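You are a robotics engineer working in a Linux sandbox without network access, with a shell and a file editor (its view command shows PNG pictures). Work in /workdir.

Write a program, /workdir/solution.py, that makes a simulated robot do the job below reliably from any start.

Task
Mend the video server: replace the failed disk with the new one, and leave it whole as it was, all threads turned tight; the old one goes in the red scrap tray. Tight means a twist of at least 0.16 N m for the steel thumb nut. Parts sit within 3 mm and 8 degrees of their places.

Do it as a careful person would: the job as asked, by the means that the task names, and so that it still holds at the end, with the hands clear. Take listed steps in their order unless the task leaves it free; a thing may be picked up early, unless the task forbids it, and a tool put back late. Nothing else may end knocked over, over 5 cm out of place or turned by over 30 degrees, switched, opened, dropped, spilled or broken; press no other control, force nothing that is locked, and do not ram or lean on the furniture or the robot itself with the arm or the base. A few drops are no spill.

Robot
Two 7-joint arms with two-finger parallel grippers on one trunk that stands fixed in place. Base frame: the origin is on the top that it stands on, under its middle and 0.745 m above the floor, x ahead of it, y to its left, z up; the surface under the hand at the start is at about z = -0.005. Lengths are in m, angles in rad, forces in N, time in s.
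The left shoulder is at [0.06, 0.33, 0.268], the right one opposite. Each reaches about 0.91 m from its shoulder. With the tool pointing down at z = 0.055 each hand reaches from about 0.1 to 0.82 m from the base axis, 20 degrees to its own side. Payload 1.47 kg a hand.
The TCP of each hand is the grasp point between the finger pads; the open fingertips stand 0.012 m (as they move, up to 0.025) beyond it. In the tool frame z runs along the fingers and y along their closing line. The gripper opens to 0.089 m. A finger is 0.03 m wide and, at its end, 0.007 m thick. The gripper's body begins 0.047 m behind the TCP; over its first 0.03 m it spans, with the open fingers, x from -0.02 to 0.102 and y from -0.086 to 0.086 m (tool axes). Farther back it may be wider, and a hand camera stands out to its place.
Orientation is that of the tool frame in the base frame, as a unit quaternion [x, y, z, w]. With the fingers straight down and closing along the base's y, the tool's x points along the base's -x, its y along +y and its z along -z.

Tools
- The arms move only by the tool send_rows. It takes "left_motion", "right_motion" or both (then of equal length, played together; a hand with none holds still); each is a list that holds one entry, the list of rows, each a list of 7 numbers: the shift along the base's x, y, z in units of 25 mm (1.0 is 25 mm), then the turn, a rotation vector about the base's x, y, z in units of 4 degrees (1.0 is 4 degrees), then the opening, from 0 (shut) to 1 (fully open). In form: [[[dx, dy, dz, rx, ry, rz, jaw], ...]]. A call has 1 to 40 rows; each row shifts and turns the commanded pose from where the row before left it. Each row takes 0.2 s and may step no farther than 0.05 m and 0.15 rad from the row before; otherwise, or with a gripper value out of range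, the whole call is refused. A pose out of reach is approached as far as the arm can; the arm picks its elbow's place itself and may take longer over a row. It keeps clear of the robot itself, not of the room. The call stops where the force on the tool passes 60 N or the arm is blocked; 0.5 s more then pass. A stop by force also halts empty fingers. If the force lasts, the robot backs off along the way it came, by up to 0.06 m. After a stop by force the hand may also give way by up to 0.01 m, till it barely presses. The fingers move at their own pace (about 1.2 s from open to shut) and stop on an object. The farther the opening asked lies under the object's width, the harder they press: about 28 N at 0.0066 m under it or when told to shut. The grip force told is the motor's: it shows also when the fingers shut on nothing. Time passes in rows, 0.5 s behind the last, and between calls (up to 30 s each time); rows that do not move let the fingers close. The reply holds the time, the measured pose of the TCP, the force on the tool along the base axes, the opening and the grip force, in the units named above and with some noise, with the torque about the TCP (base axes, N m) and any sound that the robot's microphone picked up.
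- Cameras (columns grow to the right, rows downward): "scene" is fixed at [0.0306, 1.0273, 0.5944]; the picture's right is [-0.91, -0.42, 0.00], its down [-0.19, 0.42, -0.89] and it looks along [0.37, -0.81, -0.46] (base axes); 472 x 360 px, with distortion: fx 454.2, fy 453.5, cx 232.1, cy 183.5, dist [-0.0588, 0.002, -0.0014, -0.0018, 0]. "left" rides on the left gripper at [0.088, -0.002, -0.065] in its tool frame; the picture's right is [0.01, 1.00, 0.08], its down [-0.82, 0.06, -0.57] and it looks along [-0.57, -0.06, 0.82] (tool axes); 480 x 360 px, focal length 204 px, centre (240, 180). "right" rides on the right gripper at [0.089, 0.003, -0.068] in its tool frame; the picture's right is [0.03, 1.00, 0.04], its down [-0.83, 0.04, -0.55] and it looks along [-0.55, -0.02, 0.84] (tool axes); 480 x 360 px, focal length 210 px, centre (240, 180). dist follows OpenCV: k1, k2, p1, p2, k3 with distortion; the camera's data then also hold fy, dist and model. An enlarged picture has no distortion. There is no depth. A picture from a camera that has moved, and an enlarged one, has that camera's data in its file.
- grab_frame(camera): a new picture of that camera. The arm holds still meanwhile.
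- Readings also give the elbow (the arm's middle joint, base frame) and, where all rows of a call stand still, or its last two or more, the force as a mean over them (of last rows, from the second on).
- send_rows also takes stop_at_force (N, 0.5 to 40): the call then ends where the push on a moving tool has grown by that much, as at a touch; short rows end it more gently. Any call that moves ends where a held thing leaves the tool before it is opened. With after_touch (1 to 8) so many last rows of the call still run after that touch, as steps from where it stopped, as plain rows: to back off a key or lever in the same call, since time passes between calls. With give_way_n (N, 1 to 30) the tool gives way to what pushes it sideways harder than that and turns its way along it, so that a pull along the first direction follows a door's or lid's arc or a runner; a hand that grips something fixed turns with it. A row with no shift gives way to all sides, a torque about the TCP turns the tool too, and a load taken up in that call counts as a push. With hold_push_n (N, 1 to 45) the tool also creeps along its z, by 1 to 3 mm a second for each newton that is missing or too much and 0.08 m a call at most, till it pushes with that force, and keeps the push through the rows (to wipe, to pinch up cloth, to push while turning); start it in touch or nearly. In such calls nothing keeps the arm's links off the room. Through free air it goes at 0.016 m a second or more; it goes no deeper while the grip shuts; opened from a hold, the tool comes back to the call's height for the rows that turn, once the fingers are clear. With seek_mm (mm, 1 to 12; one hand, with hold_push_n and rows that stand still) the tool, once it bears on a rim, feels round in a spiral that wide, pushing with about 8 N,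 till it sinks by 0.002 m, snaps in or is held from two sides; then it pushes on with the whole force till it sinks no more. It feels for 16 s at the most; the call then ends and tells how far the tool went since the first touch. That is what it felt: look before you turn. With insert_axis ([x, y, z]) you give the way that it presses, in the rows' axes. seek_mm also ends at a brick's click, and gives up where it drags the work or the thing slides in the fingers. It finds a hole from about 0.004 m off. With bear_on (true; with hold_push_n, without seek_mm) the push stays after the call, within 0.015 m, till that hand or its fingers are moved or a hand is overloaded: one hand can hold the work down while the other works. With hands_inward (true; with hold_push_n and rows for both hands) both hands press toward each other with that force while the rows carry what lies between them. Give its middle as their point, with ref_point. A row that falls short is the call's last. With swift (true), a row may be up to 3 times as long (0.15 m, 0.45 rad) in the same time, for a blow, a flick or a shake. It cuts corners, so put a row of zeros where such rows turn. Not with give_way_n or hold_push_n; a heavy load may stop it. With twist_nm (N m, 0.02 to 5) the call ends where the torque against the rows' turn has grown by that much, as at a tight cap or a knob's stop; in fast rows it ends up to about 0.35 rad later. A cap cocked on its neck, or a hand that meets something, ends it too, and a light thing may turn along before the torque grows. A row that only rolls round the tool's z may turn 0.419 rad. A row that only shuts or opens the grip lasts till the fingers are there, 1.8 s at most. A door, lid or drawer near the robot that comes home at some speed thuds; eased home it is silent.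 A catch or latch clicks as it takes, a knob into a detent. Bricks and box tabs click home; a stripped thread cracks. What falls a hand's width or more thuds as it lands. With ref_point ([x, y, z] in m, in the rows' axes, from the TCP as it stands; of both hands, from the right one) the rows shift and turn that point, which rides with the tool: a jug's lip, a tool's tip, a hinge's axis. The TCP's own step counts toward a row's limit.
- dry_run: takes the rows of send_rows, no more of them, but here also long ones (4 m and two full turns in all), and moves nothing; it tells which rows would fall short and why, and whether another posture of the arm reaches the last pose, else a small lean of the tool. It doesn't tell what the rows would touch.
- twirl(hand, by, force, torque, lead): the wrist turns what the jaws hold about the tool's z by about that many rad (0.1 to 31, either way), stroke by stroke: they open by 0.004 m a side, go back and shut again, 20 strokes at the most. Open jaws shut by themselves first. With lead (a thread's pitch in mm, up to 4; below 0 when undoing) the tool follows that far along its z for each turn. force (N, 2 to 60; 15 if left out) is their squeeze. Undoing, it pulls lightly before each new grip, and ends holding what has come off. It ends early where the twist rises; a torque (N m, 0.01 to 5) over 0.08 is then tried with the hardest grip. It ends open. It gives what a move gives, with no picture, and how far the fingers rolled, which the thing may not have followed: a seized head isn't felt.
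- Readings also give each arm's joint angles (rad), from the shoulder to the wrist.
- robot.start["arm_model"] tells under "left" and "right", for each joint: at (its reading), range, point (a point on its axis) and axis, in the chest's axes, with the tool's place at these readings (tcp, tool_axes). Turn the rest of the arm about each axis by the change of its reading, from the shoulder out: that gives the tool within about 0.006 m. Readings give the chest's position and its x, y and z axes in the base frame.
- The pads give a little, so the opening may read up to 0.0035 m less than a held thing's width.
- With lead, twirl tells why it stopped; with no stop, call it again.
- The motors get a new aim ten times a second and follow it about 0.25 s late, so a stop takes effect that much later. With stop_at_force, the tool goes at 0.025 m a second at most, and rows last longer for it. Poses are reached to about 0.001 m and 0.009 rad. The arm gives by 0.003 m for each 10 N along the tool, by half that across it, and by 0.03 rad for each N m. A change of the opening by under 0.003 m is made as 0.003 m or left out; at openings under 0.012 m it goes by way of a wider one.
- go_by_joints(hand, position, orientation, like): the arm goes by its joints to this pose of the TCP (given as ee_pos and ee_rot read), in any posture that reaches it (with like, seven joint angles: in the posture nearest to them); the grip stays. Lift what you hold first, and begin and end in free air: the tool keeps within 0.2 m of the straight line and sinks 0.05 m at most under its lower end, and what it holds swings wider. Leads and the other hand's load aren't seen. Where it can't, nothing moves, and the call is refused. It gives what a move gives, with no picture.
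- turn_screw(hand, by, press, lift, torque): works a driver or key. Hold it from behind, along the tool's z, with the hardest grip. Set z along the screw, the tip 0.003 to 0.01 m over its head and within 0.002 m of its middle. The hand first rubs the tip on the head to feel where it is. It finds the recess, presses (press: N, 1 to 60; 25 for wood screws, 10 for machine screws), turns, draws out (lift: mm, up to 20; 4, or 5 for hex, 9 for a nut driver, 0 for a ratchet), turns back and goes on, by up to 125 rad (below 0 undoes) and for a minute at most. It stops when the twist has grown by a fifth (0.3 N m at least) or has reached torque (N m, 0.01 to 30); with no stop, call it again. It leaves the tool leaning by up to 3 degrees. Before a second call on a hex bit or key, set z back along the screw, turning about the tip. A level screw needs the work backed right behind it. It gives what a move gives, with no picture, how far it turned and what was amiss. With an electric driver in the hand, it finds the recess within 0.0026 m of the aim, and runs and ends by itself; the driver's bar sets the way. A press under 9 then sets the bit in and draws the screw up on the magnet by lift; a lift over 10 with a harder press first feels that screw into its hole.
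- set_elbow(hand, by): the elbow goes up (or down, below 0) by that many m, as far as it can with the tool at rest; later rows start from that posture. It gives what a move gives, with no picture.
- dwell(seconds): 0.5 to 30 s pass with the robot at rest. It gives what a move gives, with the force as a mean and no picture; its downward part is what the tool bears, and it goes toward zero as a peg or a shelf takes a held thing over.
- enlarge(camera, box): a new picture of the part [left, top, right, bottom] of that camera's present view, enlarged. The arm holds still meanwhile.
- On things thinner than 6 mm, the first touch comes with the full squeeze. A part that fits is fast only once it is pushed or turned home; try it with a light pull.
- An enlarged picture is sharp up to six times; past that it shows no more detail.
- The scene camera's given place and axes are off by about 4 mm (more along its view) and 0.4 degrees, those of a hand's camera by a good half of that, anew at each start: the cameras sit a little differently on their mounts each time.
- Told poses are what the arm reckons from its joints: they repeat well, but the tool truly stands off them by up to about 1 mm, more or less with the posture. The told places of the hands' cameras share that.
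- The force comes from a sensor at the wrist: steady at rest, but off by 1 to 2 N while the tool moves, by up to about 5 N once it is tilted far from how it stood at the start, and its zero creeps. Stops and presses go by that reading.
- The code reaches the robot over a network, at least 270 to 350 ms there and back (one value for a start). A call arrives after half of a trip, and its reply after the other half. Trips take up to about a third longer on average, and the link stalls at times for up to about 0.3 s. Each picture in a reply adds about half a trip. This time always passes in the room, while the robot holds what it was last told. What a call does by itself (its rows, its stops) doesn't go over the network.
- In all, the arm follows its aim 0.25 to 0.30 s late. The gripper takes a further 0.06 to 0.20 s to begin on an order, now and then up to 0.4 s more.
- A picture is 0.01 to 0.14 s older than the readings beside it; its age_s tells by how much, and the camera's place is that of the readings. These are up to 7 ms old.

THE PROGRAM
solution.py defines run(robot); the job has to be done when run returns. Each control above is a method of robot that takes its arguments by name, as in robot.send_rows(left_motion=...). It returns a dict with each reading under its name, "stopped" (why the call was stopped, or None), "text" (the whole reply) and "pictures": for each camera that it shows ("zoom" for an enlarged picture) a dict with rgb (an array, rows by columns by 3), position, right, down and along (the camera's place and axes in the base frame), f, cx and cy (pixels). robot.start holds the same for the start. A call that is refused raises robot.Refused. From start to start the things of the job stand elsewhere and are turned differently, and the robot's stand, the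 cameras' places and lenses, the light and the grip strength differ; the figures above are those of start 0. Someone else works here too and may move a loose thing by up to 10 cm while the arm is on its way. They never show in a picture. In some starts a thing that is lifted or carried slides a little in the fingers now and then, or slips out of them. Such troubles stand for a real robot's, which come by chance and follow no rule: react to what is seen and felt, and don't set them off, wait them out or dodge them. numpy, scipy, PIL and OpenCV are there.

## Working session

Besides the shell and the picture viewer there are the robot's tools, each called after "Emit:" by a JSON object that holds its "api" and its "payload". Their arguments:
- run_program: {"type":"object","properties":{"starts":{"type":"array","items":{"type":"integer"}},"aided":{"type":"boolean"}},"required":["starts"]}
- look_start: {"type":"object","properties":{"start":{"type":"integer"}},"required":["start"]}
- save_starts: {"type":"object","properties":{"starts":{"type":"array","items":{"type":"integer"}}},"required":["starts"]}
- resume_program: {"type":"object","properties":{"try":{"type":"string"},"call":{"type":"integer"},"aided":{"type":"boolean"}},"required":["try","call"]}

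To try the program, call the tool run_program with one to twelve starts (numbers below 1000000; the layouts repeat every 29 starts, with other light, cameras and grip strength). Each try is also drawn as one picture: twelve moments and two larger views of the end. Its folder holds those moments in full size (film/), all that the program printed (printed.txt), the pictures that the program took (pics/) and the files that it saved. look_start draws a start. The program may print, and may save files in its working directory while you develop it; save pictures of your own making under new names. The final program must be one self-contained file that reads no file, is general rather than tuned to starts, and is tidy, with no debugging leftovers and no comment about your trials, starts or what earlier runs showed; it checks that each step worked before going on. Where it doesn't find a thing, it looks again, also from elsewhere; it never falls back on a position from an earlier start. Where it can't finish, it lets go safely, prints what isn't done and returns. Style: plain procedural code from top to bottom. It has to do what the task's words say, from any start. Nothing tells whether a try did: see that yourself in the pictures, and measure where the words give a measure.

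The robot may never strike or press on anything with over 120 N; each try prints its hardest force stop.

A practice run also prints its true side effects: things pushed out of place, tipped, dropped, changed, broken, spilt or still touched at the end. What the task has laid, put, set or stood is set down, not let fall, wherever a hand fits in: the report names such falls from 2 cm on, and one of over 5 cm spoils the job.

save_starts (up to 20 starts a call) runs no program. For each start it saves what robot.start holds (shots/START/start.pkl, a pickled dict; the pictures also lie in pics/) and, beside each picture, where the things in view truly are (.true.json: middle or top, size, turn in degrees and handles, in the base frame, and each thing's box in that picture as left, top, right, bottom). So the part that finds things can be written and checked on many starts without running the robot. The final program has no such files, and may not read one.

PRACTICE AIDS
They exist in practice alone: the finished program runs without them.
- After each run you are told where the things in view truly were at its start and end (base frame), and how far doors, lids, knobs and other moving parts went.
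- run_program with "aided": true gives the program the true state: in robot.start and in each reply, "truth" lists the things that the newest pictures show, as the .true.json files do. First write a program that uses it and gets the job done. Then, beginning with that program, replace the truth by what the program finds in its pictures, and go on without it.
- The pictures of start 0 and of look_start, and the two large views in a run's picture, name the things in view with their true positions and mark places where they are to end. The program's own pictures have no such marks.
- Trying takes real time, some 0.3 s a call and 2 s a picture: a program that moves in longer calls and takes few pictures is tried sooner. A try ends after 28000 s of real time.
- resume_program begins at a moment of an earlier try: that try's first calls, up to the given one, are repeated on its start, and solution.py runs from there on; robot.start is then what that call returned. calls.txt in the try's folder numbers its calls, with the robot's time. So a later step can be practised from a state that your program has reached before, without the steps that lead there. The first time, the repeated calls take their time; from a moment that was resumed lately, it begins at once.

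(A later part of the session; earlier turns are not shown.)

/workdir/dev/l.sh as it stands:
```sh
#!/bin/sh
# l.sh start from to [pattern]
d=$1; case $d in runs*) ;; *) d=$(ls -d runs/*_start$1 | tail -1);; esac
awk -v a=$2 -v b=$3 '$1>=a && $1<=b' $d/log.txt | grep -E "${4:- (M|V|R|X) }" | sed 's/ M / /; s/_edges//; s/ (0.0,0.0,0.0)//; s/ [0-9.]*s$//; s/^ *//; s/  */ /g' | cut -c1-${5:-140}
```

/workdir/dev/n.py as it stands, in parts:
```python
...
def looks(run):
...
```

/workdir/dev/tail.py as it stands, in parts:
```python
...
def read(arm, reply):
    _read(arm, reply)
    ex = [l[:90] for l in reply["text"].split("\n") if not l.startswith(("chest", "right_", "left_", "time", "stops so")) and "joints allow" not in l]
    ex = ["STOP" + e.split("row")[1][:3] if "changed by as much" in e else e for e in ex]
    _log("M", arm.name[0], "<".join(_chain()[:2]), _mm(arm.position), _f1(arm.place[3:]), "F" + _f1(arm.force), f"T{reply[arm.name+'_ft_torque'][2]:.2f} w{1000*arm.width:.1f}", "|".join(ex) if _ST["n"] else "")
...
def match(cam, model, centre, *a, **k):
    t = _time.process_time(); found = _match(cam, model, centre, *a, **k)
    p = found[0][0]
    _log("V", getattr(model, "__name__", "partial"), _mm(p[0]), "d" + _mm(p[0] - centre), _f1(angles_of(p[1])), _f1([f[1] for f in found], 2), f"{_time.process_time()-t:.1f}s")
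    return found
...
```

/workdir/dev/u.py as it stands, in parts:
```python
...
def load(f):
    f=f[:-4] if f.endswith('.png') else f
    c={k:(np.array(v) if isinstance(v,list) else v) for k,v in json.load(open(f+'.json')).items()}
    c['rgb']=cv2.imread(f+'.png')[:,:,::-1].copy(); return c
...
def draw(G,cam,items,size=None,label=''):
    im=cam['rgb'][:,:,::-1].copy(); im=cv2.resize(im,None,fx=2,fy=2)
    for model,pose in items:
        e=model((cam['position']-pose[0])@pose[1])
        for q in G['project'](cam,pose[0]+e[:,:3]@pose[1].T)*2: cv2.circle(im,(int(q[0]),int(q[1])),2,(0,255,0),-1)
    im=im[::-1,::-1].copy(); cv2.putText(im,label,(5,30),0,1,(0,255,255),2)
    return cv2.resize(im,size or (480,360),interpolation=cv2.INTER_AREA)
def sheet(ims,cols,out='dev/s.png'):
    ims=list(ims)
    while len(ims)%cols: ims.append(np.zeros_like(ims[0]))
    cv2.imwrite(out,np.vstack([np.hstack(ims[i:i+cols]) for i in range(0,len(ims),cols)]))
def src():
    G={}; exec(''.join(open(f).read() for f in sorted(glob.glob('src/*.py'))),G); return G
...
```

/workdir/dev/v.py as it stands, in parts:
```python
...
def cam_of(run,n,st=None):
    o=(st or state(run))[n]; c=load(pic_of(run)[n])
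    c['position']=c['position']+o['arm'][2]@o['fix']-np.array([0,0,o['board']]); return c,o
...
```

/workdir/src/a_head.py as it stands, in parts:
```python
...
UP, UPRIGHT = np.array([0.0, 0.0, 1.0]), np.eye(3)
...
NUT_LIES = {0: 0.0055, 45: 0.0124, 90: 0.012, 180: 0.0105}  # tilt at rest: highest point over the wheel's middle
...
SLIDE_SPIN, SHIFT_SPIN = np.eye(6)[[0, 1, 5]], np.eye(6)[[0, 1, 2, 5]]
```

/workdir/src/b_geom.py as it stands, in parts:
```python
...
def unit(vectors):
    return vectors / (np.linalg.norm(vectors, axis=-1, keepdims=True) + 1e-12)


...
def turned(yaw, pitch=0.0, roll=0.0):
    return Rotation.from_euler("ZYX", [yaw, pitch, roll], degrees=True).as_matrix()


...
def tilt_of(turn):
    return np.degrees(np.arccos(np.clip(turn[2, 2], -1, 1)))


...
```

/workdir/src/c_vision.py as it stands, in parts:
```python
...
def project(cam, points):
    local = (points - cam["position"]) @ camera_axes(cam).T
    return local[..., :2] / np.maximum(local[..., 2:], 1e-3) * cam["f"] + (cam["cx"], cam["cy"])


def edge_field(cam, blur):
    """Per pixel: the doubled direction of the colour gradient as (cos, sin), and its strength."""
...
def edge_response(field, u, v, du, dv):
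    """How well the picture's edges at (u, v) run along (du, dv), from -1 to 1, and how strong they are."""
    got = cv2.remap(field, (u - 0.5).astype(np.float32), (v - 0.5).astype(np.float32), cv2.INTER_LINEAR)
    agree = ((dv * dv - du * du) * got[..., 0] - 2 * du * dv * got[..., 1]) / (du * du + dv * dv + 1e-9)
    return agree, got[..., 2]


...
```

```bash
cd /workdir && grep -n "TROUBLE" runs/022_start2[124]/log.txt | cut -c1-140; sh dev/l.sh 21 195 240 " (M|V|R|X) |TRUTH (server lid|video)"
```

```text
runs/022_start21/log.txt:483:222  604 X TROUBLE the left hand met something on its way down
runs/022_start21/log.txt:525:233  630 X TROUBLE the left hand met something on its way down
runs/022_start21/log.txt:567:244  657 X TROUBLE the left hand met something on its way down
runs/022_start21/log.txt:609:255  684 X TROUBLE the left hand met something on its way down
runs/022_start21/log.txt:651:266  711 X TROUBLE the left hand met something on its way down
runs/022_start22/log.txt:409:204  546 X TROUBLE the lid did not go over the studs
runs/022_start22/log.txt:550:255  677 X TROUBLE the right nut slid in the fingers
runs/022_start24/log.txt:189: 98  292 X TROUBLE the right nut slipped out of the fingers
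runs/022_start24/log.txt:459:217  589 X TROUBLE the lid is not to be seen where it should be
runs/022_start24/log.txt:509:236  645 X TROUBLE the lid is not to be seen where it should be
runs/022_start24/log.txt:559:255  700 X TROUBLE the lid is not to be seen where it should be
runs/022_start24/log.txt:609:274  757 X TROUBLE the lid is not to be seen where it should be
runs/022_start24/log.txt:659:293  814 X TROUBLE the lid is not to be seen where it should be
195 527 l move<rise (334.5,423.0,255.4) (89.9,0.0,0.2) F(-0.2,-0.4,-2.4) T-0.01 w14.1 
196 531 l move<travel (294.9,88.0,255.3) (90.0,0.1,0.1) F(-0.2,0.2,-2.4) T-0.02 w14.1 
197 531 TRUTH server lid [0.296, 0.098, 0.242] -90.0 0
197 531 TRUTH video server [0.296, 0.098, 0.107] -89.0 0
197 531 V lid (295.3,97.6,224.9) d(-0.1,-1.0,-1.1) (-0.1,0.1,0.2) (0.53,0.38,0.38,0.29)
198 533 l move<bring (295.8,89.8,237.8) (90.5,0.1,0.2) F(0.1,-0.1,-1.7) T-0.01 w14.1 
199 536 l lower<land (296.4,89.0,217.7) (90.5,0.1,0.1) F(-0.2,0.3,-1.7) T-0.01 w14.1 STOP 11
200 538 l land<put_lid_on (296.5,88.9,217.6) (90.5,0.0,0.0) F(-0.8,0.3,2.1) T-0.01 w14.1 
201 539 l set_jaw<let_go (296.2,89.2,217.5) (90.5,-0.0,0.2) F(-0.2,-0.3,0.5) T-0.01 w35.5 
202 541 l move<rise (295.4,89.8,255.3) (90.5,0.2,0.0) F(0.2,-0.4,0.2) T-0.02 w35.5 
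203 546 l move<travel (300.3,128.4,288.2) (260.6,0.1,0.2) F(-0.2,0.0,0.6) T-0.01 w89.0 
204 546 TRUTH server lid [0.296, 0.099, 0.205] -90.0 0
204 546 TRUTH video server [0.296, 0.098, 0.107] -89.0 0
204 546 V lid (295.8,99.2,188.0) d(0.4,0.5,0.0) (0.3,0.0,0.0) (0.62,0.61,0.60,0.35)
205 548 l move<travel (276.8,-51.9,254.4) (251.2,0.3,0.1) F(0.1,0.2,0.0) T-0.02 w49.9 
206 548 TRUTH server lid [0.296, 0.099, 0.205] -90.0 0
206 548 TRUTH video server [0.296, 0.098, 0.107] -89.0 0
206 548 V nut_top (297.4,7.2,210.0) d(1.2,2.1,3.0) (0.27,0.20,0.16,0.14)
206 548 R nut_on_stud None
207 555 l move<travel (335.8,292.8,364.4) (46.9,0.4,0.3) F(-0.3,0.1,0.4) T-0.01 w89.0 
208 555 TRUTH server lid [0.296, 0.099, 0.205] -90.0 0
208 555 TRUTH video server [0.296, 0.098, 0.107] -89.0 0
208 555 V far_nut (304.2,294.8,8.0) d(-1.2,2.1,0.0) (0.81,0.70,0.64,0.46,0.41,0.39,0.30,0.29,0.29,0.29,0.21,0.08)
208 555 V far_nut (302.9,195.1,198.0) d(7.1,96.0,0.0) (0.24,0.23,0.19,0.18)
209 555 TRUTH server lid [0.296, 0.099, 0.205] -90.0 0
209 555 TRUTH video server [0.296, 0.098, 0.107] -89.0 0
209 555 V whole_nut (305.1,293.6,10.5) d(0.9,-1.2,0.0) (13.3,0.0,0.0) (0.76,0.16)
209 555 V whole_nut (308.4,297.4,3.6) d(4.2,2.6,0.0) (-137.1,45.0,0.0) (0.48,0.47)
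209 555 V whole_nut (306.9,294.8,4.0) d(2.6,0.0,0.0) (144.9,90.0,0.0) (0.29,0.28)
209 555 V whole_nut (305.2,294.0,5.5) d(1.0,-0.9,0.0) (-169.1,0.0,-180.0) (0.60,0.16)
209 555 R sight_loose_nut (305.1,293.6,10.5) (13.3,0.0,0.0) tilt 0 to 0
210 563 l move<travel (304.9,293.4,255.1) (270.5,0.4,0.2) F(0.0,-0.7,0.3) T-0.01 w0.0 
211 571 l lower<travel (304.7,293.7,65.8) (270.3,0.4,0.2) F(-0.1,-0.4,0.4) T0.00 w0.0 
212 578 l lower<land (305.1,293.4,24.4) (270.4,0.2,0.1) F(-1.3,0.0,1.6) T-0.03 w0.0 STOP 29
213 579 l land<feel_level (305.9,293.4,24.4) (270.4,0.3,0.3) F(0.1,0.6,3.0) T0.00 w0.0 
214 580 l move<rise (305.1,293.9,44.3) (270.4,0.4,0.2) F(0.2,0.1,-0.1) T-0.01 w0.0 
214 580 R feel_level -0.0001
215 582 l set_jaw<pick_up_nut (305.2,293.8,44.7) (270.4,0.4,0.2) F(0.0,-0.1,0.6) T-0.01 w49.9 
216 582 TRUTH server lid [0.296, 0.099, 0.205] -90.0 0
216 582 TRUTH video server [0.296, 0.098, 0.107] -90.0 0
216 582 V whole_nut (301.9,296.6,-5.6) d(-3.2,3.1,0.0) (-4.2,0.0,0.0) (0.05,0.03)
216 582 V whole_nut (305.2,286.1,-12.5) d(0.1,-7.5,0.0) (87.7,45.0,0.0) (0.05,0.03)
216 582 V whole_nut (293.9,290.2,-12.1) d(-11.3,-3.4,0.0) (164.4,90.0,0.0) (0.11,0.11)
216 582 V whole_nut (302.3,294.1,-10.6) d(-2.8,0.6,0.0) (170.8,0.0,180.0) (0.05,0.03)
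216 582 R sight_loose_nut None
217 585 l move<rise (305.1,293.7,255.7) (270.4,0.4,0.2) F(-0.5,0.2,0.5) T-0.02 w49.9 
218 592 l move<travel (335.2,292.3,365.0) (47.0,0.1,0.0) F(0.1,0.1,0.3) T0.00 w89.0 
219 592 TRUTH server lid [0.296, 0.099, 0.205] -90.0 0
219 592 TRUTH video server [0.296, 0.098, 0.107] -90.0 0
219 592 V far_nut (628.5,638.0,8.0) d(323.1,345.3,0.0) (0.72,0.72,0.60,0.46,0.45,0.40,0.37,0.35,0.32,0.31,0.11,0.03)
219 592 V far_nut (347.6,197.4,198.0) d(51.8,98.2,0.0) (0.25,0.25,0.21,0.14)
220 592 TRUTH server lid [0.296, 0.099, 0.205] -90.0 0
220 592 TRUTH video server [0.296, 0.098, 0.107] -90.0 0
220 592 V whole_nut (328.9,232.2,10.5) d(0.5,-0.7,0.0) (14.3,0.0,0.0) (0.73,0.17)
220 592 V whole_nut (332.7,231.9,3.6) d(4.3,-1.0,0.0) (175.3,45.0,0.0) (0.46,0.36)
220 592 V whole_nut (330.1,233.6,4.0) d(1.7,0.7,0.0) (-55.9,90.0,0.0) (0.33,0.30)
220 592 V whole_nut (329.1,232.1,5.5) d(0.7,-0.7,0.0) (-158.2,0.0,-180.0) (0.61,0.21)
220 592 R sight_loose_nut (328.9,232.2,10.5) (14.3,0.0,0.0) tilt 0 to 0
221 599 l move<travel (329.2,232.9,255.1) (240.5,0.3,0.0) F(-0.4,0.0,0.4) T-0.02 w0.0 
222 604 l lower<travel (329.6,232.0,141.5) (240.2,0.2,0.1) F(0.5,-0.1,1.0) T-0.01 w0.0 STOP 7 
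222 604 X TROUBLE the left hand met something on its way down
223 606 l move<rise (328.4,232.7,255.7) (240.3,0.2,0.1) F(0.2,0.1,0.4) T-0.01 w0.0 
224 608 l move<travel (300.3,128.1,287.9) (260.5,0.6,0.2) F(-0.4,-0.6,-0.1) T-0.01 w70.1 
225 609 l set_jaw<travel (300.2,128.7,287.8) (260.5,0.1,0.2) F(-0.1,-0.5,0.1) T-0.02 w89.0 
226 609 TRUTH server lid [0.302, 0.095, 0.205] -88.0 0
226 609 TRUTH video server [0.302, 0.095, 0.107] -88.0 0
226 609 V lid (301.9,95.8,188.0) d(6.1,-3.3,0.0) (2.0,0.0,0.0) (0.61,0.42,0.36,0.35)
227 611 l move<travel (286.8,-55.7,255.1) (252.0,0.3,0.0) F(-0.1,0.0,0.2) T-0.01 w49.9 
228 611 TRUTH server lid [0.302, 0.095, 0.205] -88.0 0
228 611 TRUTH video server [0.302, 0.095, 0.107] -88.0 0
228 611 V nut_top (307.0,3.8,205.6) d(1.8,1.9,-1.4) (0.29,0.28,0.11,0.10)
228 611 R nut_on_stud None
229 618 l move<travel (335.3,293.2,364.7) (47.0,0.0,0.0) F(0.0,0.2,-0.5) T-0.01 w89.0 
230 618 TRUTH server lid [0.302, 0.095, 0.205] -88.0 0
230 618 TRUTH video server [0.302, 0.095, 0.107] -88.0 0
230 618 V far_nut (328.4,233.0,8.0) d(23.0,-59.7,0.0) (0.73,0.71,0.64,0.49,0.47,0.36,0.34,0.29,0.28,0.24,0.20,0.11)
230 618 V far_nut (305.0,191.6,198.0) d(3.2,95.8,0.0) (0.27,0.24,0.20,0.18)
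231 618 TRUTH server lid [0.302, 0.095, 0.205] -88.0 0
231 618 TRUTH video server [0.302, 0.095, 0.107] -88.0 0
231 618 V whole_nut (329.0,232.4,10.5) d(0.6,-0.6,0.0) (16.0,0.0,0.0) (0.74,0.14)
231 618 V whole_nut (332.8,231.9,3.6) d(4.4,-1.1,0.0) (171.3,45.0,0.0) (0.46,0.35)
231 618 V whole_nut (324.7,235.4,4.0) d(-3.7,2.4,0.0) (151.8,90.0,0.0) (0.29,0.29)
231 618 V whole_nut (329.2,232.4,5.5) d(0.8,-0.6,0.0) (-154.7,0.0,-180.0) (0.63,0.18)
231 618 R sight_loose_nut (329.0,232.4,10.5) (16.0,0.0,0.0) tilt 0 to 0
232 625 l move<travel (328.9,233.3,255.2) (241.8,0.3,0.3) F(0.0,0.3,0.6) T-0.02 w0.0 
233 630 l lower<travel (328.7,232.4,141.5) (241.6,0.4,0.4) F(-0.5,-0.2,1.4) T-0.02 w0.0 STOP 7 
233 630 X TROUBLE the left hand met something on its way down
234 632 l move<rise (328.4,232.5,254.7) (241.7,0.4,0.4) F(0.2,-0.1,0.1) T-0.01 w0.0 
235 634 l move<travel (306.6,125.3,287.7) (260.9,0.3,-0.0) F(0.5,0.7,0.5) T-0.01 w71.7 
236 635 l set_jaw<travel (306.6,125.3,287.7) (260.9,0.3,-0.0) F(-0.3,0.2,0.1) T-0.02 w89.0 
237 635 TRUTH server lid [0.303, 0.095, 0.205] -88.0 0
237 635 TRUTH video server [0.302, 0.095, 0.107] -88.0 0
237 635 V lid (301.6,96.2,188.0) d(-0.3,0.3,0.0) (1.6,0.0,0.0) (0.63,0.62,0.62,0.34)
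238 637 l move<travel (285.5,-55.0,255.2) (251.8,0.2,0.3) F(-0.1,-0.1,-0.1) T-0.02 w49.9 
239 637 TRUTH server lid [0.303, 0.095, 0.205] -88.0 0
239 637 TRUTH video server [0.302, 0.095, 0.107] -88.0 0
239 637 V nut_top (306.1,3.9,205.5) d(1.9,1.7,-1.5) (0.24,0.23,0.17,0.13)
239 637 R nut_on_stud None
240 644 l move<travel (335.4,292.9,364.8) (47.1,0.4,0.0) F(0.0,-0.4,0.2) T-0.01 w89.0 
```

```bash
cd /workdir && sh dev/l.sh 24 92 116 " (M|R|X) |TRUTH steel" ; echo; sh dev/l.sh 24 200 217 " (M|V|R|X) |TRUTH (server lid)"
```

```text
92 269 l lifts_free<unscrew_nut (344.3,29.2,222.6) (259.1,-0.2,-0.1) F(-0.3,-0.5,-0.1) T0.03 w24.0 STOP 3 
93 270 l unscrew_nut<take_nut_off (344.3,29.2,222.6) (259.0,-0.2,-0.1) F(-1.7,-1.6,0.1) T0.02 w24.0 
94 277 l stroke<unscrew_nut (344.7,29.6,223.3) (258.9,-0.2,0.0) F(0.5,-0.1,0.2) T0.01 w23.1 
95 279 l lifts_free<unscrew_nut (344.3,29.5,235.8) (258.7,-0.2,0.0) F(0.2,-0.2,-0.5) T0.01 w23.1 
96 280 l move<rise (344.5,29.2,255.4) (258.7,-0.2,0.0) F(0.4,0.2,-0.6) T0.01 w23.1 
97 284 l move<travel (310.1,319.2,254.5) (273.2,-0.1,-0.2) F(0.5,-0.1,-0.2) T0.01 w23.1 
98 292 l lower<land (310.9,318.7,55.0) (273.1,0.0,-0.2) F(0.1,-0.2,0.4) T0.02 w0.0 stopped in row 11 (left hand): the held thing left the to
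98 292 X TROUBLE the right nut slipped out of the fingers
99 295 l move<rise (310.4,318.7,254.7) (273.2,0.0,-0.2) F(0.2,-0.2,0.3) T0.01 w0.0 
100 302 l move<travel (312.4,114.1,288.3) (18.8,-0.1,-0.2) F(0.4,-0.2,0.1) T0.01 w88.8 
101 302 TRUTH steel thumb nut [0.37, 0.318, 0.014] -5.0 0
101 302 TRUTH steel thumb nut [0.311, 0.318, 0.014] 18.0 0
102 304 l move<travel (404.9,38.5,255.4) (8.7,0.2,-0.2) F(-0.2,-0.2,-0.2) T0.01 w50.1 
103 304 TRUTH steel thumb nut [0.37, 0.318, 0.014] -5.0 0
103 304 TRUTH steel thumb nut [0.311, 0.318, 0.014] 18.0 0
103 304 R nut_on_stud None
104 307 l move<travel (334.4,318.5,364.5) (53.0,-0.0,-0.3) F(-0.2,-0.1,-0.2) T0.01 w88.8 
105 307 TRUTH steel thumb nut [0.37, 0.318, 0.014] -5.0 0
105 307 TRUTH steel thumb nut [0.311, 0.318, 0.014] 18.0 0
106 307 TRUTH steel thumb nut [0.37, 0.318, 0.014] -5.0 0
106 307 TRUTH steel thumb nut [0.311, 0.318, 0.014] 18.0 0
106 307 R sight_loose_nut (310.9,318.3,10.5) (-5.9,0.0,0.0) tilt 0 to 0
107 315 l move<travel (311.4,318.2,254.9) (273.4,0.0,-0.5) F(0.3,-0.2,-0.1) T0.01 w0.0 
108 324 l lower<travel (311.2,318.4,66.3) (273.2,0.0,-0.5) F(0.2,-0.1,0.4) T0.01 w0.0 
109 328 l lower<land (311.7,318.3,40.6) (273.2,0.0,-0.5) F(-0.3,-0.3,0.9) T0.01 w0.0 STOP 18
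110 329 l land<feel_level (311.8,318.3,40.5) (273.2,0.0,-0.5) F(-0.3,-0.1,2.5) T0.02 w0.0 
111 330 l move<rise (310.3,318.4,61.3) (273.2,0.0,-0.3) F(0.1,0.3,-0.1) T0.00 w0.0 
111 330 R feel_level 0.0160
112 332 l set_jaw<pick_up_nut (310.8,318.4,60.9) (273.2,0.0,-0.5) F(0.3,0.2,-0.1) T0.00 w50.1 
113 332 TRUTH steel thumb nut [0.37, 0.318, 0.014] -5.0 0
113 332 TRUTH steel thumb nut [0.31, 0.318, 0.014] 18.0 0
113 332 R sight_loose_nut (310.3,318.1,10.5) (41.3,0.0,0.0) tilt 0 to 0
114 334 l move<travel (310.8,318.4,61.0) (273.2,0.0,-0.5) F(0.3,0.2,-0.1) T0.00 w36.0 
115 337 l lower<travel (310.5,318.1,28.9) (273.2,0.0,-0.5) F(0.2,-0.1,0.1) T0.02 w36.0 
116 338 l set_jaw<grasp (310.4,318.1,28.8) (272.7,0.0,-0.5) F(0.1,-0.1,0.2) T0.02 w23.1 

200 541 r move<rise (341.4,104.5,226.0) (363.1,-0.2,0.3) F(-0.5,0.2,0.0) T-0.01 w0.0 
200 541 R feel_level 0.1813
201 542 r move<rise (341.7,105.0,255.2) (363.2,-0.2,0.3) F(-0.4,0.3,0.0) T-0.01 w0.0 
202 550 r move<travel (319.7,-339.6,330.1) (89.7,-0.3,0.0) F(-0.3,0.3,0.0) T0.00 w0.0 
203 555 l move<travel (342.4,92.7,287.9) (92.8,0.3,-0.2) F(0.4,-0.2,0.5) T0.02 w88.8 
204 555 TRUTH server lid [0.34, 0.459, 0.018] -90.0 0
204 555 V partial (340.3,123.9,188.0) d(-0.2,1.0,0.0) (2.7,0.0,0.0) (0.74,0.74,0.74,0.41)
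205 558 l move<travel (335.5,218.4,254.7) (92.9,0.5,-0.1) F(0.2,-0.2,0.7) T0.01 w60.0 
206 558 TRUTH server lid [0.34, 0.459, 0.018] -90.0 0
206 558 V stud (335.6,217.9,199.0) d(-0.3,0.1,0.0) (0.70,0.32,0.29,0.19)
207 561 l move<travel (345.1,31.1,255.3) (92.5,0.3,-0.2) F(0.2,-0.1,0.6) T0.02 w60.0 
208 561 TRUTH server lid [0.34, 0.459, 0.018] -90.0 0
208 561 V stud (344.7,30.1,199.0) d(-0.0,0.2,0.0) (0.70,0.70,0.33,0.30)
209 565 l move<travel (340.2,427.4,254.4) (89.9,0.3,-0.2) F(0.1,-0.1,0.4) T0.02 w88.8 
210 565 TRUTH server lid [0.34, 0.459, 0.018] -90.0 0
210 565 V lid (339.5,457.7,4.0) d(-0.5,-0.6,1.0) (0.4,-0.3,0.1) (0.65,0.65,0.39,0.37)
211 567 l move<travel (339.7,446.9,255.4) (90.2,0.4,-0.2) F(0.3,0.0,0.1) T0.00 w36.0 
212 578 l lower<travel (339.3,447.7,33.1) (90.2,0.4,-0.2) F(0.2,0.2,0.3) T0.01 w36.0 
213 580 l set_jaw<grasp (339.3,447.6,33.0) (90.2,0.4,-0.2) F(0.4,0.0,0.7) T-0.02 w14.1 
214 582 l lifts_free<pick_up_lid (339.6,447.3,48.1) (90.2,0.5,-0.2) F(0.2,-0.1,-2.2) T0.02 w14.1 
215 585 l move<rise (338.5,447.1,255.2) (90.2,0.2,0.0) F(0.3,-0.2,-2.1) T0.02 w14.1 
216 589 l move<travel (340.4,113.6,255.5) (92.9,0.0,-0.2) F(0.5,0.2,-2.3) T0.01 w14.1 
217 589 TRUTH server lid [0.34, 0.125, 0.24] -87.0 0
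217 589 V lid (339.5,124.7,225.4) d(-0.7,0.7,-0.6) (3.1,-0.3,0.2) (0.48,0.48,0.47,0.36)
217 589 X TROUBLE the lid is not to be seen where it should be
```

```bash
cd /workdir && sh dev/l.sh 22 188 230 " (M|V|R|X) |TRUTH (server lid|video)" ; echo; sh dev/l.sh 22 246 256 " (M|V|R|X) |TRUTH (steel)"
```

```text
188 507 TRUTH server lid [0.365, 0.439, 0.017] -90.0 0
188 507 TRUTH video server [0.366, 0.103, 0.104] -87.0 0
188 507 V partial (366.0,104.1,188.0) d(0.0,1.5,0.0) (2.9,0.0,0.0) (0.73,0.45,0.40,0.35)
189 509 l move<travel (361.0,197.8,255.1) (92.9,0.3,0.2) F(0.1,0.2,0.5) T0.00 w60.4 
190 509 TRUTH server lid [0.365, 0.439, 0.017] -90.0 0
190 509 TRUTH video server [0.366, 0.103, 0.104] -87.0 0
190 509 V stud (360.8,198.0,199.0) d(-0.4,-0.0,0.0) (0.65,0.31,0.27,0.24)
191 512 l move<travel (371.0,10.9,255.0) (92.9,0.1,0.2) F(0.1,0.0,0.4) T0.00 w60.4 
192 512 TRUTH server lid [0.365, 0.439, 0.017] -90.0 0
192 512 TRUTH video server [0.366, 0.103, 0.104] -87.0 0
192 512 V stud (370.5,10.1,199.0) d(-0.2,-0.2,0.0) (0.77,0.77,0.77,0.38)
193 516 l move<travel (365.1,409.7,255.1) (90.2,0.1,0.2) F(0.2,0.7,0.4) T0.00 w88.8 
194 516 TRUTH server lid [0.365, 0.439, 0.017] -90.0 0
194 516 TRUTH video server [0.366, 0.103, 0.104] -87.0 0
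194 516 V lid (364.5,438.7,3.6) d(-0.8,0.2,0.6) (0.3,0.1,-0.0) (0.62,0.61,0.45,0.34)
195 519 l move<travel (365.1,427.6,254.7) (90.3,-0.2,0.2) F(0.4,0.0,0.3) T0.01 w35.6 
196 529 l lower<travel (365.2,428.1,33.1) (90.3,-0.2,0.1) F(0.0,0.2,0.4) T0.00 w35.6 
197 531 l set_jaw<grasp (364.9,427.9,32.9) (90.3,-0.2,0.2) F(-1.3,-0.1,1.8) T0.08 w14.0 
198 534 l lifts_free<pick_up_lid (364.0,428.0,48.1) (90.3,-0.2,0.2) F(0.2,0.1,-2.1) T0.01 w14.0 
199 536 l move<rise (363.8,427.4,255.2) (90.3,-0.2,0.2) F(0.2,0.2,-2.0) T0.01 w14.0 
200 541 l move<travel (366.7,94.1,255.4) (92.5,-0.2,-0.0) F(0.2,0.3,-1.9) T0.00 w14.0 
201 541 TRUTH server lid [0.367, 0.105, 0.233] -87.0 2
201 541 TRUTH video server [0.366, 0.103, 0.104] -87.0 0
201 541 V lid (366.2,104.7,218.8) d(0.5,0.6,-7.2) (2.7,-0.3,-2.2) (0.58,0.25,0.25,0.23)
202 543 l move<bring (367.1,91.6,243.8) (92.9,-2.8,0.4) F(0.3,0.2,-2.1) T-0.01 w14.0 
203 545 l lower<land (367.0,92.0,229.1) (92.9,-2.9,0.4) F(0.2,0.1,-1.5) T0.00 w14.0 STOP 7 
204 546 l land<put_lid_on (367.2,91.8,229.0) (92.8,-3.0,0.3) F(0.4,-0.3,0.9) T0.05 w14.0 
204 546 X TROUBLE the lid did not go over the studs
205 548 l move<rise (366.6,92.5,255.1) (92.9,-2.8,0.4) F(0.4,0.0,-2.1) T0.00 w14.0 
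206 552 l move<back_off (364.6,427.6,255.1) (90.3,-0.2,0.2) F(0.1,0.1,-2.0) T0.00 w14.0 
207 562 l lower<back_off (365.1,427.5,48.4) (90.2,-0.1,0.2) F(0.3,0.0,-2.1) T0.00 w14.0 STOP 11
208 564 l set_jaw<let_go (365.2,427.5,48.5) (90.3,-0.2,0.2) F(0.1,0.2,0.4) T0.00 w35.6 
209 567 l move<rise (364.6,428.0,254.4) (90.3,-0.2,0.2) F(0.3,0.2,0.4) T-0.01 w35.6 
210 569 l move<travel (366.6,73.8,287.4) (93.0,-0.1,0.1) F(-0.1,0.2,0.3) T0.00 w88.8 
211 569 TRUTH server lid [0.366, 0.438, 0.017] -90.0 0
211 569 TRUTH video server [0.366, 0.103, 0.104] -87.0 0
211 569 V partial (366.0,104.2,188.0) d(0.4,0.1,0.0) (3.0,0.0,0.0) (0.73,0.43,0.43,0.37)
212 573 l move<travel (361.7,197.1,255.3) (93.0,0.0,0.0) F(0.2,0.1,0.2) T-0.01 w60.0 
213 573 TRUTH server lid [0.366, 0.438, 0.017] -90.0 0
213 573 TRUTH video server [0.366, 0.103, 0.104] -87.0 0
213 573 V stud (360.5,197.9,199.0) d(-0.7,-0.2,0.0) (0.69,0.30,0.24,0.15)
214 575 l move<travel (370.3,9.4,255.1) (92.9,-0.1,0.1) F(0.2,0.1,0.1) T0.00 w60.0 
215 575 TRUTH server lid [0.366, 0.438, 0.017] -90.0 0
215 575 TRUTH video server [0.366, 0.103, 0.104] -87.0 0
215 575 V stud (370.5,10.2,199.0) d(-0.4,-0.1,0.0) (0.79,0.79,0.79,0.40)
216 578 l move<travel (364.9,408.3,254.9) (90.0,0.0,0.2) F(0.0,0.2,0.2) T0.00 w88.8 
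217 578 TRUTH server lid [0.366, 0.438, 0.017] -90.0 0
217 578 TRUTH video server [0.366, 0.103, 0.104] -87.0 0
217 578 V lid (365.0,437.5,3.6) d(-0.1,0.0,0.6) (0.3,0.1,-0.0) (0.63,0.63,0.38,0.34)
218 581 l move<travel (365.6,427.1,255.6) (90.2,-0.2,0.1) F(0.3,0.2,0.5) T0.00 w36.0 
219 591 l lower<travel (365.6,427.0,32.2) (90.2,-0.2,0.2) F(0.2,0.3,0.4) T0.00 w36.0 
220 593 l set_jaw<grasp (365.5,427.1,32.4) (90.2,-0.2,0.1) F(0.3,0.1,0.3) T0.03 w14.0 
221 596 l lifts_free<pick_up_lid (365.5,426.9,47.9) (90.2,-0.1,0.1) F(0.2,0.4,-2.2) T0.00 w14.0 
222 599 l move<rise (365.3,428.0,254.2) (90.2,-0.1,0.1) F(0.1,-0.1,-2.3) T0.00 w14.0 
223 603 l move<travel (365.7,93.4,254.1) (92.8,0.0,0.0) F(0.1,0.3,-2.0) T-0.01 w14.0 
224 603 TRUTH server lid [0.365, 0.104, 0.238] -87.0 0
224 603 TRUTH video server [0.366, 0.103, 0.104] -87.0 0
224 603 V lid (365.3,104.3,224.3) d(-0.2,0.3,-1.7) (2.9,-0.1,-0.2) (0.53,0.32,0.31,0.31)
225 606 l move<bring (366.8,93.0,237.8) (92.8,-0.3,0.3) F(0.1,0.1,-2.0) T0.01 w14.0 
226 609 l lower<land (366.6,93.1,217.5) (92.8,-0.3,0.3) F(-0.2,0.3,-1.5) T0.00 w14.0 STOP 11
227 610 l land<put_lid_on (367.0,92.7,217.3) (92.8,-0.2,0.1) F(0.4,-0.2,1.3) T0.04 w14.0 
228 612 l set_jaw<let_go (366.8,92.9,217.4) (92.8,-0.2,0.2) F(0.3,0.2,0.4) T0.01 w35.6 
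229 613 l move<rise (366.1,93.4,254.8) (92.8,-0.2,0.2) F(0.2,0.1,0.4) T0.00 w35.6 
230 618 l move<travel (366.5,133.4,288.1) (268.7,-0.1,0.2) F(0.2,-0.2,0.4) T0.01 w88.4 

246 661 l set_jaw<grasp (334.8,298.8,29.1) (273.2,-0.2,-0.0) F(0.0,0.1,0.6) T0.01 w23.2 
247 661 TRUTH steel thumb nut [0.396, 0.298, 0.013] -3.0 0
247 661 TRUTH steel thumb nut [0.335, 0.299, 0.013] 19.0 0
247 661 V bore (334.6,298.4,16.1) d(-0.2,-0.4,0.0) (0.91,0.91,0.91,0.14)
248 665 l move<rise (334.4,298.7,255.3) (273.3,-0.2,-0.0) F(0.2,0.2,-0.1) T0.00 w23.2 
249 668 l move<travel (371.4,8.8,255.0) (259.0,-0.2,0.4) F(0.0,0.2,0.0) T0.00 w23.2 
250 668 TRUTH steel thumb nut [0.396, 0.298, 0.013] -3.0 0
250 668 TRUTH steel thumb nut [0.371, 0.009, 0.233] 4.0 1
250 668 V stud (370.4,9.4,199.0) d(-1.0,-0.2,0.0) (0.66,0.42,0.40,0.20)
251 668 TRUTH steel thumb nut [0.396, 0.298, 0.013] -3.0 0
251 668 TRUTH steel thumb nut [0.371, 0.009, 0.233] 4.0 1
251 668 V bore (373.8,7.4,241.9) d(2.7,-1.4,0.0) (0.22,0.18,0.18,0.17)
252 671 l move<travel (404.5,45.5,254.9) (259.1,-0.2,0.3) F(0.0,0.1,0.2) T0.00 w23.2 
253 675 l lower<land (404.9,45.4,222.0) (259.0,-0.2,0.3) F(0.0,0.2,0.6) T0.01 w23.2 STOP 13
254 676 l land<set_down (405.2,45.3,222.1) (259.0,-0.2,0.4) F(0.3,0.3,3.0) T0.01 w23.2 
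255 677 l set_jaw<let_go (404.7,45.6,220.3) (259.0,-0.2,0.3) F(0.3,0.3,0.6) T0.00 w35.6 
255 677 X TROUBLE the right nut slid in the fingers
256 678 l move<rise (404.4,45.4,255.5) (259.1,-0.2,0.4) F(0.6,0.1,-0.2) T0.01 w35.6 
```

```bash
cd /workdir && for f in $(grep -l "left the to" runs/0{12,14,15,16,17,18,19,20,22}*/log.txt); do echo $f; grep -B40 -m1 "left the to" $f | grep " M " | tail -3 | cut -c1-170; done
```

```text
runs/018_start7/log.txt
101  298 M l lifts_free<grasp_lid (325.1,-24.1,231.5) (83.8,-0.1,0.3) F(0.5,0.0,-2.5) T0.00 w14.1 
102  299 M l move<rise (324.9,-23.9,255.7) (83.7,0.0,0.2) F(0.5,-0.1,-2.1) T-0.01 w14.1 
103  300 M l move<travel (327.4,74.3,255.7) (83.7,0.3,-0.0) F(0.3,0.1,-0.1) T0.00 w0.0 stopped in row 5 (left hand): the held thing left the tool; the commanded pose is n
runs/019_start10/log.txt
122  357 M r strain<scrap_failed_disk (371.3,102.9,186.6) (188.3,0.1,0.1) F(1.8,5.9,-21.3) T-0.01 w12.0 
123  358 M r strain<scrap_failed_disk (372.2,104.9,200.2) (188.4,0.1,0.4) F(0.2,-1.9,-4.6) T0.09 w12.0 heard: pop
124  360 M r move<rise (371.4,105.7,292.3) (188.4,0.2,-0.1) F(0.5,-0.1,-0.3) T0.01 w0.0 stopped in row 5 (right hand): the held thing left the tool; the commanded pose is
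runs/019_start14/log.txt
185  494 M l lower<grasp (288.7,36.3,216.8) (252.5,-0.5,0.2) F(0.1,-0.1,-0.4) T0.00 w36.0 
186  496 M l set_jaw<grasp (288.8,36.3,217.0) (252.6,-0.5,0.2) F(0.3,0.0,-0.2) T0.00 w23.6 
188  498 M l move<rise (288.3,36.0,254.8) (252.6,-0.5,0.2) F(0.3,0.3,-0.3) T0.00 w0.0 stopped in row 2 (left hand): the held thing left the tool; the commanded pose is no
runs/019_start9/log.txt
 97  279 M l set_jaw<grasp (357.7,70.4,216.1) (101.3,-0.0,0.5) F(-0.5,-0.3,-0.1) T0.01 w13.9 
 98  282 M l lifts_free<grasp_lid (357.1,70.7,230.3) (101.3,-0.0,0.5) F(0.2,0.2,-3.3) T0.01 w13.9 
 99  283 M l move<rise (357.8,70.5,255.8) (101.3,-0.1,0.4) F(0.1,0.0,-0.1) T0.00 w0.0 stopped in row 1 (left hand): the held thing left the tool; the commanded pose is no
runs/022_start24/log.txt
 96  280 M l move<rise (344.5,29.2,255.4) (258.7,-0.2,0.0) F(0.4,0.2,-0.6) T0.01 w23.1 
 97  284 M l move<travel (310.1,319.2,254.5) (273.2,-0.1,-0.2) F(0.5,-0.1,-0.2) T0.01 w23.1 
 98  292 M l lower<land (310.9,318.7,55.0) (273.1,0.0,-0.2) F(0.1,-0.2,0.4) T0.02 w0.0 stopped in row 11 (left hand): the held thing left the tool; the commanded pose is grep: runs/012*/log.txt: No such file or directory
```

```bash
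cd /workdir && cat dev/u.py; python3 dev/n.py 'runs/021*' | tail -45
```

```text
import json,numpy as np,cv2,glob,re
def load(f):
    f=f[:-4] if f.endswith('.png') else f
    c={k:(np.array(v) if isinstance(v,list) else v) for k,v in json.load(open(f+'.json')).items()}
    c['rgb']=cv2.imread(f+'.png')[:,:,::-1].copy(); return c
def proj(c,P):
    d=np.asarray(P)-c['position']; z=d@c['along']
    return np.stack([c['cx']+c['f']*(d@c['right'])/z,c['cy']+c['f']*(d@c['down'])/z],-1)
def ortho(c,o,U,V,w,h,res,grid=0.005):
    a,b=np.meshgrid((np.arange(w)-w/2)*res,(np.arange(h)-h/2)*res)
    q=proj(c,np.array(o)+a[...,None]*np.array(U)+b[...,None]*np.array(V)).astype(np.float32)-0.5
    im=cv2.remap(c['rgb'][:,:,::-1],q[...,0],q[...,1],cv2.INTER_CUBIC)
    return (255*(im/255.)**0.7).astype(np.uint8)
def ax(y):
    a=np.radians(y); return np.array([np.cos(a),np.sin(a),0]),np.array([-np.sin(a),np.cos(a),0])
def draw(G,cam,items,size=None,label=''):
    im=cam['rgb'][:,:,::-1].copy(); im=cv2.resize(im,None,fx=2,fy=2)
    for model,pose in items:
        e=model((cam['position']-pose[0])@pose[1])
        for q in G['project'](cam,pose[0]+e[:,:3]@pose[1].T)*2: cv2.circle(im,(int(q[0]),int(q[1])),2,(0,255,0),-1)
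    im=im[::-1,::-1].copy(); cv2.putText(im,label,(5,30),0,1,(0,255,255),2)
    return cv2.resize(im,size or (480,360),interpolation=cv2.INTER_AREA)
def sheet(ims,cols,out='dev/s.png'):
    ims=list(ims)
    while len(ims)%cols: ims.append(np.zeros_like(ims[0]))
    cv2.imwrite(out,np.vstack([np.hstack(ims[i:i+cols]) for i in range(0,len(ims),cols)]))
def src():
    G={}; exec(''.join(open(f).read() for f in sorted(glob.glob('src/*.py'))),G); return G
np.set_printoptions(precision=2,suppress=True,linewidth=200)
T start11 61 0 [0.65 0.42 0.21 0.44]
T start11 75 90 [0.28 0.35 0.49 0.21]
T start11 95 90 [0.28 0.4  0.48 0.22]
T start11 114 90 [0.29 0.38 0.5  0.25]
T start11 135 90 [0.3  0.38 0.51 0.27]
T start11 145 90 [0.27 0.34 0.5  0.22]
T start13 59 0 [0.71 0.5  0.25 0.55]
T start13 66 0 [0.59 0.41 0.25 0.36]
T start13 80 0 [0.68 0.48 0.3  0.51]
T start13 90 0 [0.69 0.49 0.29 0.53]
T start13 104 0 [0.69 0.48 0.31 0.53]
T start13 126 0 [0.7  0.48 0.31 0.53]
T start18 56 0 [0.75 0.45 0.24 0.54]
T start18 63 0 [0.57 0.35 0.28 0.34]
T start18 80 0 [0.21 0.32 0.35 0.36]
T start18 86 180 [0.58 0.5  0.52 0.73]
T start18 93 180 [0.42 0.3  0.28 0.56]
T start18 106 90 [0.28 0.33 0.33 0.17]
T start18 119 90 [0.25 0.36 0.3  0.2 ]
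T start18 135 90 [0.28 0.27 0.36 0.18]
T start18 150 90 [0.24 0.29 0.34 0.19]
T start18 164 90 [0.27 0.25 0.34 0.19]
T start7 56 0 [0.65 0.5  0.31 0.51]
T start7 63 0 [0.6  0.4  0.26 0.37]
T start7 77 90 [0.18 0.21 0.41 0.21]
T start7 99 90 [0.2  0.25 0.38 0.16]
T start7 111 90 [0.27 0.33 0.55 0.29]
T start7 118 90 [0.15 0.23 0.49 0.22]
T start7 122 90 [0.25 0.3  0.54 0.24]
T start7 129 90 [0.18 0.24 0.52 0.23]
T start7 139 90 [0.27 0.31 0.52 0.27]
T start7 146 90 [0.19 0.19 0.49 0.21]
T start7 150 90 [0.28 0.32 0.56 0.27]
T start7 157 90 [0.2  0.21 0.51 0.22]
T start7 167 90 [0.24 0.33 0.53 0.25]
T start7 174 90 [0.19 0.19 0.48 0.22]
T start7 178 90 [0.25 0.31 0.52 0.27]
T start7 185 90 [0.17 0.22 0.52 0.24]
T start7 195 90 [0.27 0.32 0.54 0.26]
T start7 202 90 [0.19 0.2  0.49 0.25]
T start7 206 90 [0.26 0.32 0.55 0.28]
T start7 213 90 [0.17 0.24 0.49 0.21]
T start7 217 90 [0.29 0.34 0.53 0.28]
T start7 224 90 [0.17 0.2  0.53 0.23]
false 78 [0.56, 0.55, 0.54, 0.52, 0.51, 0.51, 0.51, 0.51, 0.5, 0.5, 0.5, 0.49, 0.49, 0.48, 0.48, 0.48, 0.48, 0.48, 0.48, 0.47]
```

View /workdir/dev/s.png

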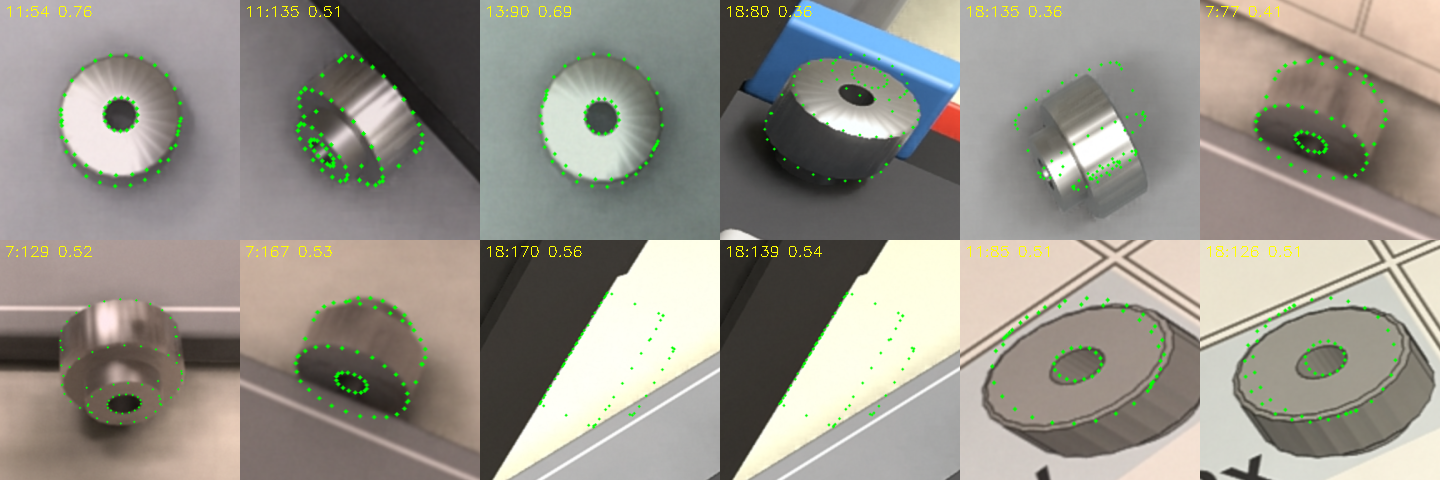

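```bash
cd /workdir && cat > dev/n2.py <<'E'
import sys; sys.path.insert(0,'dev')
from n import *
import pickle,os
from multiprocessing import Pool
L=[x for r in sorted(glob.glob('runs/02[12]*')) for x in looks(r)]
data=[]
for run,n,top,hit,s,st in L:
    c,o=cam_of(run,n,st); data.append((run[9:],n,top,hit,c))
pickle.dump(data,open('/tmp/looks.pkl','wb')); print(len(data),sum(d[3] is not None for d in data),os.cpu_count())
E
python3 dev/n2.py
cat > dev/n3.py <<'E'
import sys; sys.path.insert(0,'dev')
from u import *
import pickle,time,warnings; warnings.simplefilter('ignore')
from multiprocessing import Pool
cv2.setNumThreads(1)
G=src(); globals().update({k:v for k,v in G.items() if not k.startswith('__')})
data=pickle.load(open('/tmp/looks.pkl','rb'))
def weakest(cam,model,pose,sat=2.0):
    position,turn=pose
    edges = model((cam["position"] - position) @ turn); arms = edges[:, :3] @ turn.T
    at = project(cam, position + arms)
    along = unit(project(cam, position + arms + 1e-4 * edges[:, 3:] @ turn.T) - at)
    agree,strength=edge_response(edge_field(cam,1.0),at[:,:1],at[:,1:],along[:,:1],along[:,1:])
    s=(agree*strength/(strength+sat))[:,0]
    a=np.radians(np.arange(0,180,15)); w=(along@np.array([np.cos(a),np.sin(a)]))**2
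    return (s@w/w.sum(0)).min()
def one(d):
    run,n,top,hit,cam=d; t=time.process_time()
    found=[]
    for tilt, height in NUT_LIES.items():
        turns = [turned(yaw, tilt) for yaw in range(0, 360, 15 if tilt % 180 else 360)]
        found += match(cam, whole_nut_edges, top - height * UP, 0.015, 0.0012, turns, SLIDE_SPIN, keep=8 if tilt%180 else 2)
    out=[(s,weakest(cam,whole_nut_edges,p),weakest(cam,whole_nut_edges,p,0.7),round(tilt_of(p[1])),i) for i,(p,s) in enumerate(found)]
    return run,n,hit,[max(out,key=lambda o:o[k]) for k in range(3)],time.process_time()-t
with Pool(4) as P: R=P.map(one,data)
for k in range(3):
    print('score',k)
    for tilt in (0,90,180):
        v=sorted((round(float(r[3][k][k]),2),r[3][k][3],r[0][5:],r[1]) for r in R if r[2] is not None and abs(r[2][1]-tilt)<20)
        print(' ',tilt,len(v),v[:7],'wrong',[x for x in v if x[1]!=tilt])
    print('  neg',sorted(((round(float(r[3][k][k]),2),r[3][k][3],r[0][5:],r[1]) for r in R if r[2] is None),reverse=True)[:12])
print(np.mean([r[4] for r in R]))
E
python3 dev/n3.py
```

```text
150 71 2
score 0
  0 39 [(0.36, 180, '18', 80), (0.55, 0, '7', 63), (0.58, 0, '18', 63), (0.59, 0, '13', 66), (0.59, 0, '22', 319), (0.61, 0, '23', 278), (0.62, 0, '20', 262)] wrong [(0.36, 180, '18', 80)]
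  90 30 [(0.33, 45, '18', 106), (0.34, 45, '11', 145), (0.34, 90, '18', 150), (0.34, 90, '18', 164), (0.36, 45, '18', 119), (0.36, 90, '18', 135), (0.38, 90, '7', 99)] wrong [(0.33, 45, '18', 106), (0.34, 45, '11', 145), (0.36, 45, '18', 119)]
  180 2 [(0.56, 180, '18', 93), (0.73, 180, '18', 86)] wrong []
  neg [(0.56, 90, '18', 170), (0.54, 90, '18', 139), (0.52, 45, '18', 126), (0.52, 45, '11', 125), (0.51, 90, '18', 153), (0.51, 45, '11', 104), (0.5, 90, '7', 102), (0.5, 90, '7', 83), (0.5, 90, '18', 121), (0.5, 90, '18', 108), (0.5, 90, '11', 121), (0.5, 90, '11', 100)]
score 1
  0 39 [(0.3, 90, '18', 80), (0.5, 0, '7', 63), (0.51, 0, '22', 319), (0.52, 0, '18', 63), (0.53, 0, '13', 66), (0.56, 0, '20', 262), (0.57, 0, '23', 278)] wrong [(0.3, 90, '18', 80)]
  90 30 [(0.21, 45, '18', 164), (0.23, 45, '18', 135), (0.24, 45, '18', 150), (0.28, 45, '18', 106), (0.3, 45, '11', 145), (0.33, 90, '7', 99), (0.34, 45, '18', 119)] wrong [(0.21, 45, '18', 164), (0.23, 45, '18', 135), (0.24, 45, '18', 150), (0.28, 45, '18', 106), (0.3, 45, '11', 145), (0.34, 45, '18', 119)]
  180 2 [(0.52, 180, '18', 93), (0.7, 180, '18', 86)] wrong []
  neg [(0.46, 90, '7', 85), (0.44, 45, '7', 84), (0.43, 45, '11', 125), (0.41, 90, '11', 124), (0.41, 45, '18', 169), (0.41, 45, '11', 104), (0.39, 180, '18', 83), (0.39, 45, '11', 84), (0.38, 45, '18', 123), (0.37, 45, '18', 168), (0.37, 45, '18', 126), (0.37, 45, '11', 85)]
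score 2
  0 39 [(0.33, 90, '18', 80), (0.58, 0, '7', 63), (0.6, 0, '22', 319), (0.61, 0, '13', 66), (0.63, 0, '18', 63), (0.66, 0, '20', 262), (0.66, 0, '23', 271)] wrong [(0.33, 90, '18', 80)]
  90 30 [(0.3, 45, '18', 164), (0.31, 45, '18', 150), (0.32, 45, '18', 135), (0.37, 45, '18', 106), (0.39, 45, '11', 145), (0.41, 90, '7', 99), (0.43, 45, '18', 119)] wrong [(0.3, 45, '18', 164), (0.31, 45, '18', 150), (0.32, 45, '18', 135), (0.37, 45, '18', 106), (0.39, 45, '11', 145), (0.43, 45, '18', 119)]
  180 2 [(0.62, 180, '18', 93), (0.8, 180, '18', 86)] wrong []
  neg [(0.51, 45, '11', 125), (0.51, 45, '11', 104), (0.48, 90, '7', 85), (0.48, 45, '11', 84), (0.46, 45, '7', 84), (0.44, 45, '18', 169), (0.43, 180, '18', 83), (0.43, 90, '11', 124), (0.43, 45, '18', 126), (0.43, 45, '11', 85), (0.42, 45, '18', 168), (0.41, 45, '18', 123)]
0.28557020533999994
```

```bash
cd /workdir && cat > dev/n4.py <<'E'
exec(open('dev/n3.py').read().split('def one')[0])
ims=[]
for run,n,top,hit,cam in data:
    if (run[5:],n) in (('18',164),('18',135),('18',106),('18',119),('11',145),('18',80)):
        turns=[turned(y,hit[1]) for y in range(0,360,5)]
        f=match(cam,whole_nut_edges,hit[0],0.004,0.0006,turns,SLIDE_SPIN,keep=6)
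        p=f[0][0]
        print(run,n,(hit[0]-top)*1000,hit[0]*1000,[round(float(x[1]),2) for x in f],round(weakest(cam,whole_nut_edges,p),2),round(weakest(cam,whole_nut_edges,p,.7),2), cam['f'],cam['position'])
        c=cam; q=project(c,p[0]); im=draw(G,c,[(whole_nut_edges,p)],size=(960,720))[::-1,::-1]
        k=960/c['rgb'].shape[1]; r=int(0.024*c['f']/((p[0]-c['position'])@c['along'])*k)
        ims.append(cv2.resize(cv2.getRectSubPix(im.copy(),(2*r,2*r),(float(q[0]*k),float(q[1]*k))),(240,240),interpolation=cv2.INTER_AREA))
sheet(ims,6)
E
python3 dev/n4.py
```

```text
start11 145 [ 4.7  4.7 -3.6] [422.  245.   12.4] [0.51, 0.51, 0.27, 0.23, 0.2, 0.18] 0.46 0.56 1159.2 [0.37 0.41 0.43]
start18 80 [  1.6  17.  -10.1] [305.   73.  195.9] [0.6, 0.6, 0.6, 0.6, 0.6, 0.6] 0.54 0.62 1436.5 [0.28 0.45 0.43]
start18 106 [-0.8  1.4 -4.1] [334.  458.   11.9] [0.32, 0.31, 0.27, 0.26, 0.24, 0.24] 0.26 0.33 1436.5 [0.26 0.51 0.43]
start18 119 [-1.3  1.1 -4.1] [334.  458.   11.9] [0.3, 0.26, 0.26, 0.25, 0.24, 0.24] 0.24 0.3 1436.5 [0.26 0.51 0.43]
start18 135 [-0.9  1.7 -4.1] [334.  458.   11.9] [0.32, 0.32, 0.28, 0.27, 0.24, 0.21] 0.15 0.2 1436.5 [0.26 0.51 0.43]
start18 164 [-1.1  1.7 -4.1] [334.  458.   11.9] [0.32, 0.31, 0.25, 0.24, 0.24, 0.2] 0.29 0.38 1436.5 [0.26 0.51 0.43]
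```

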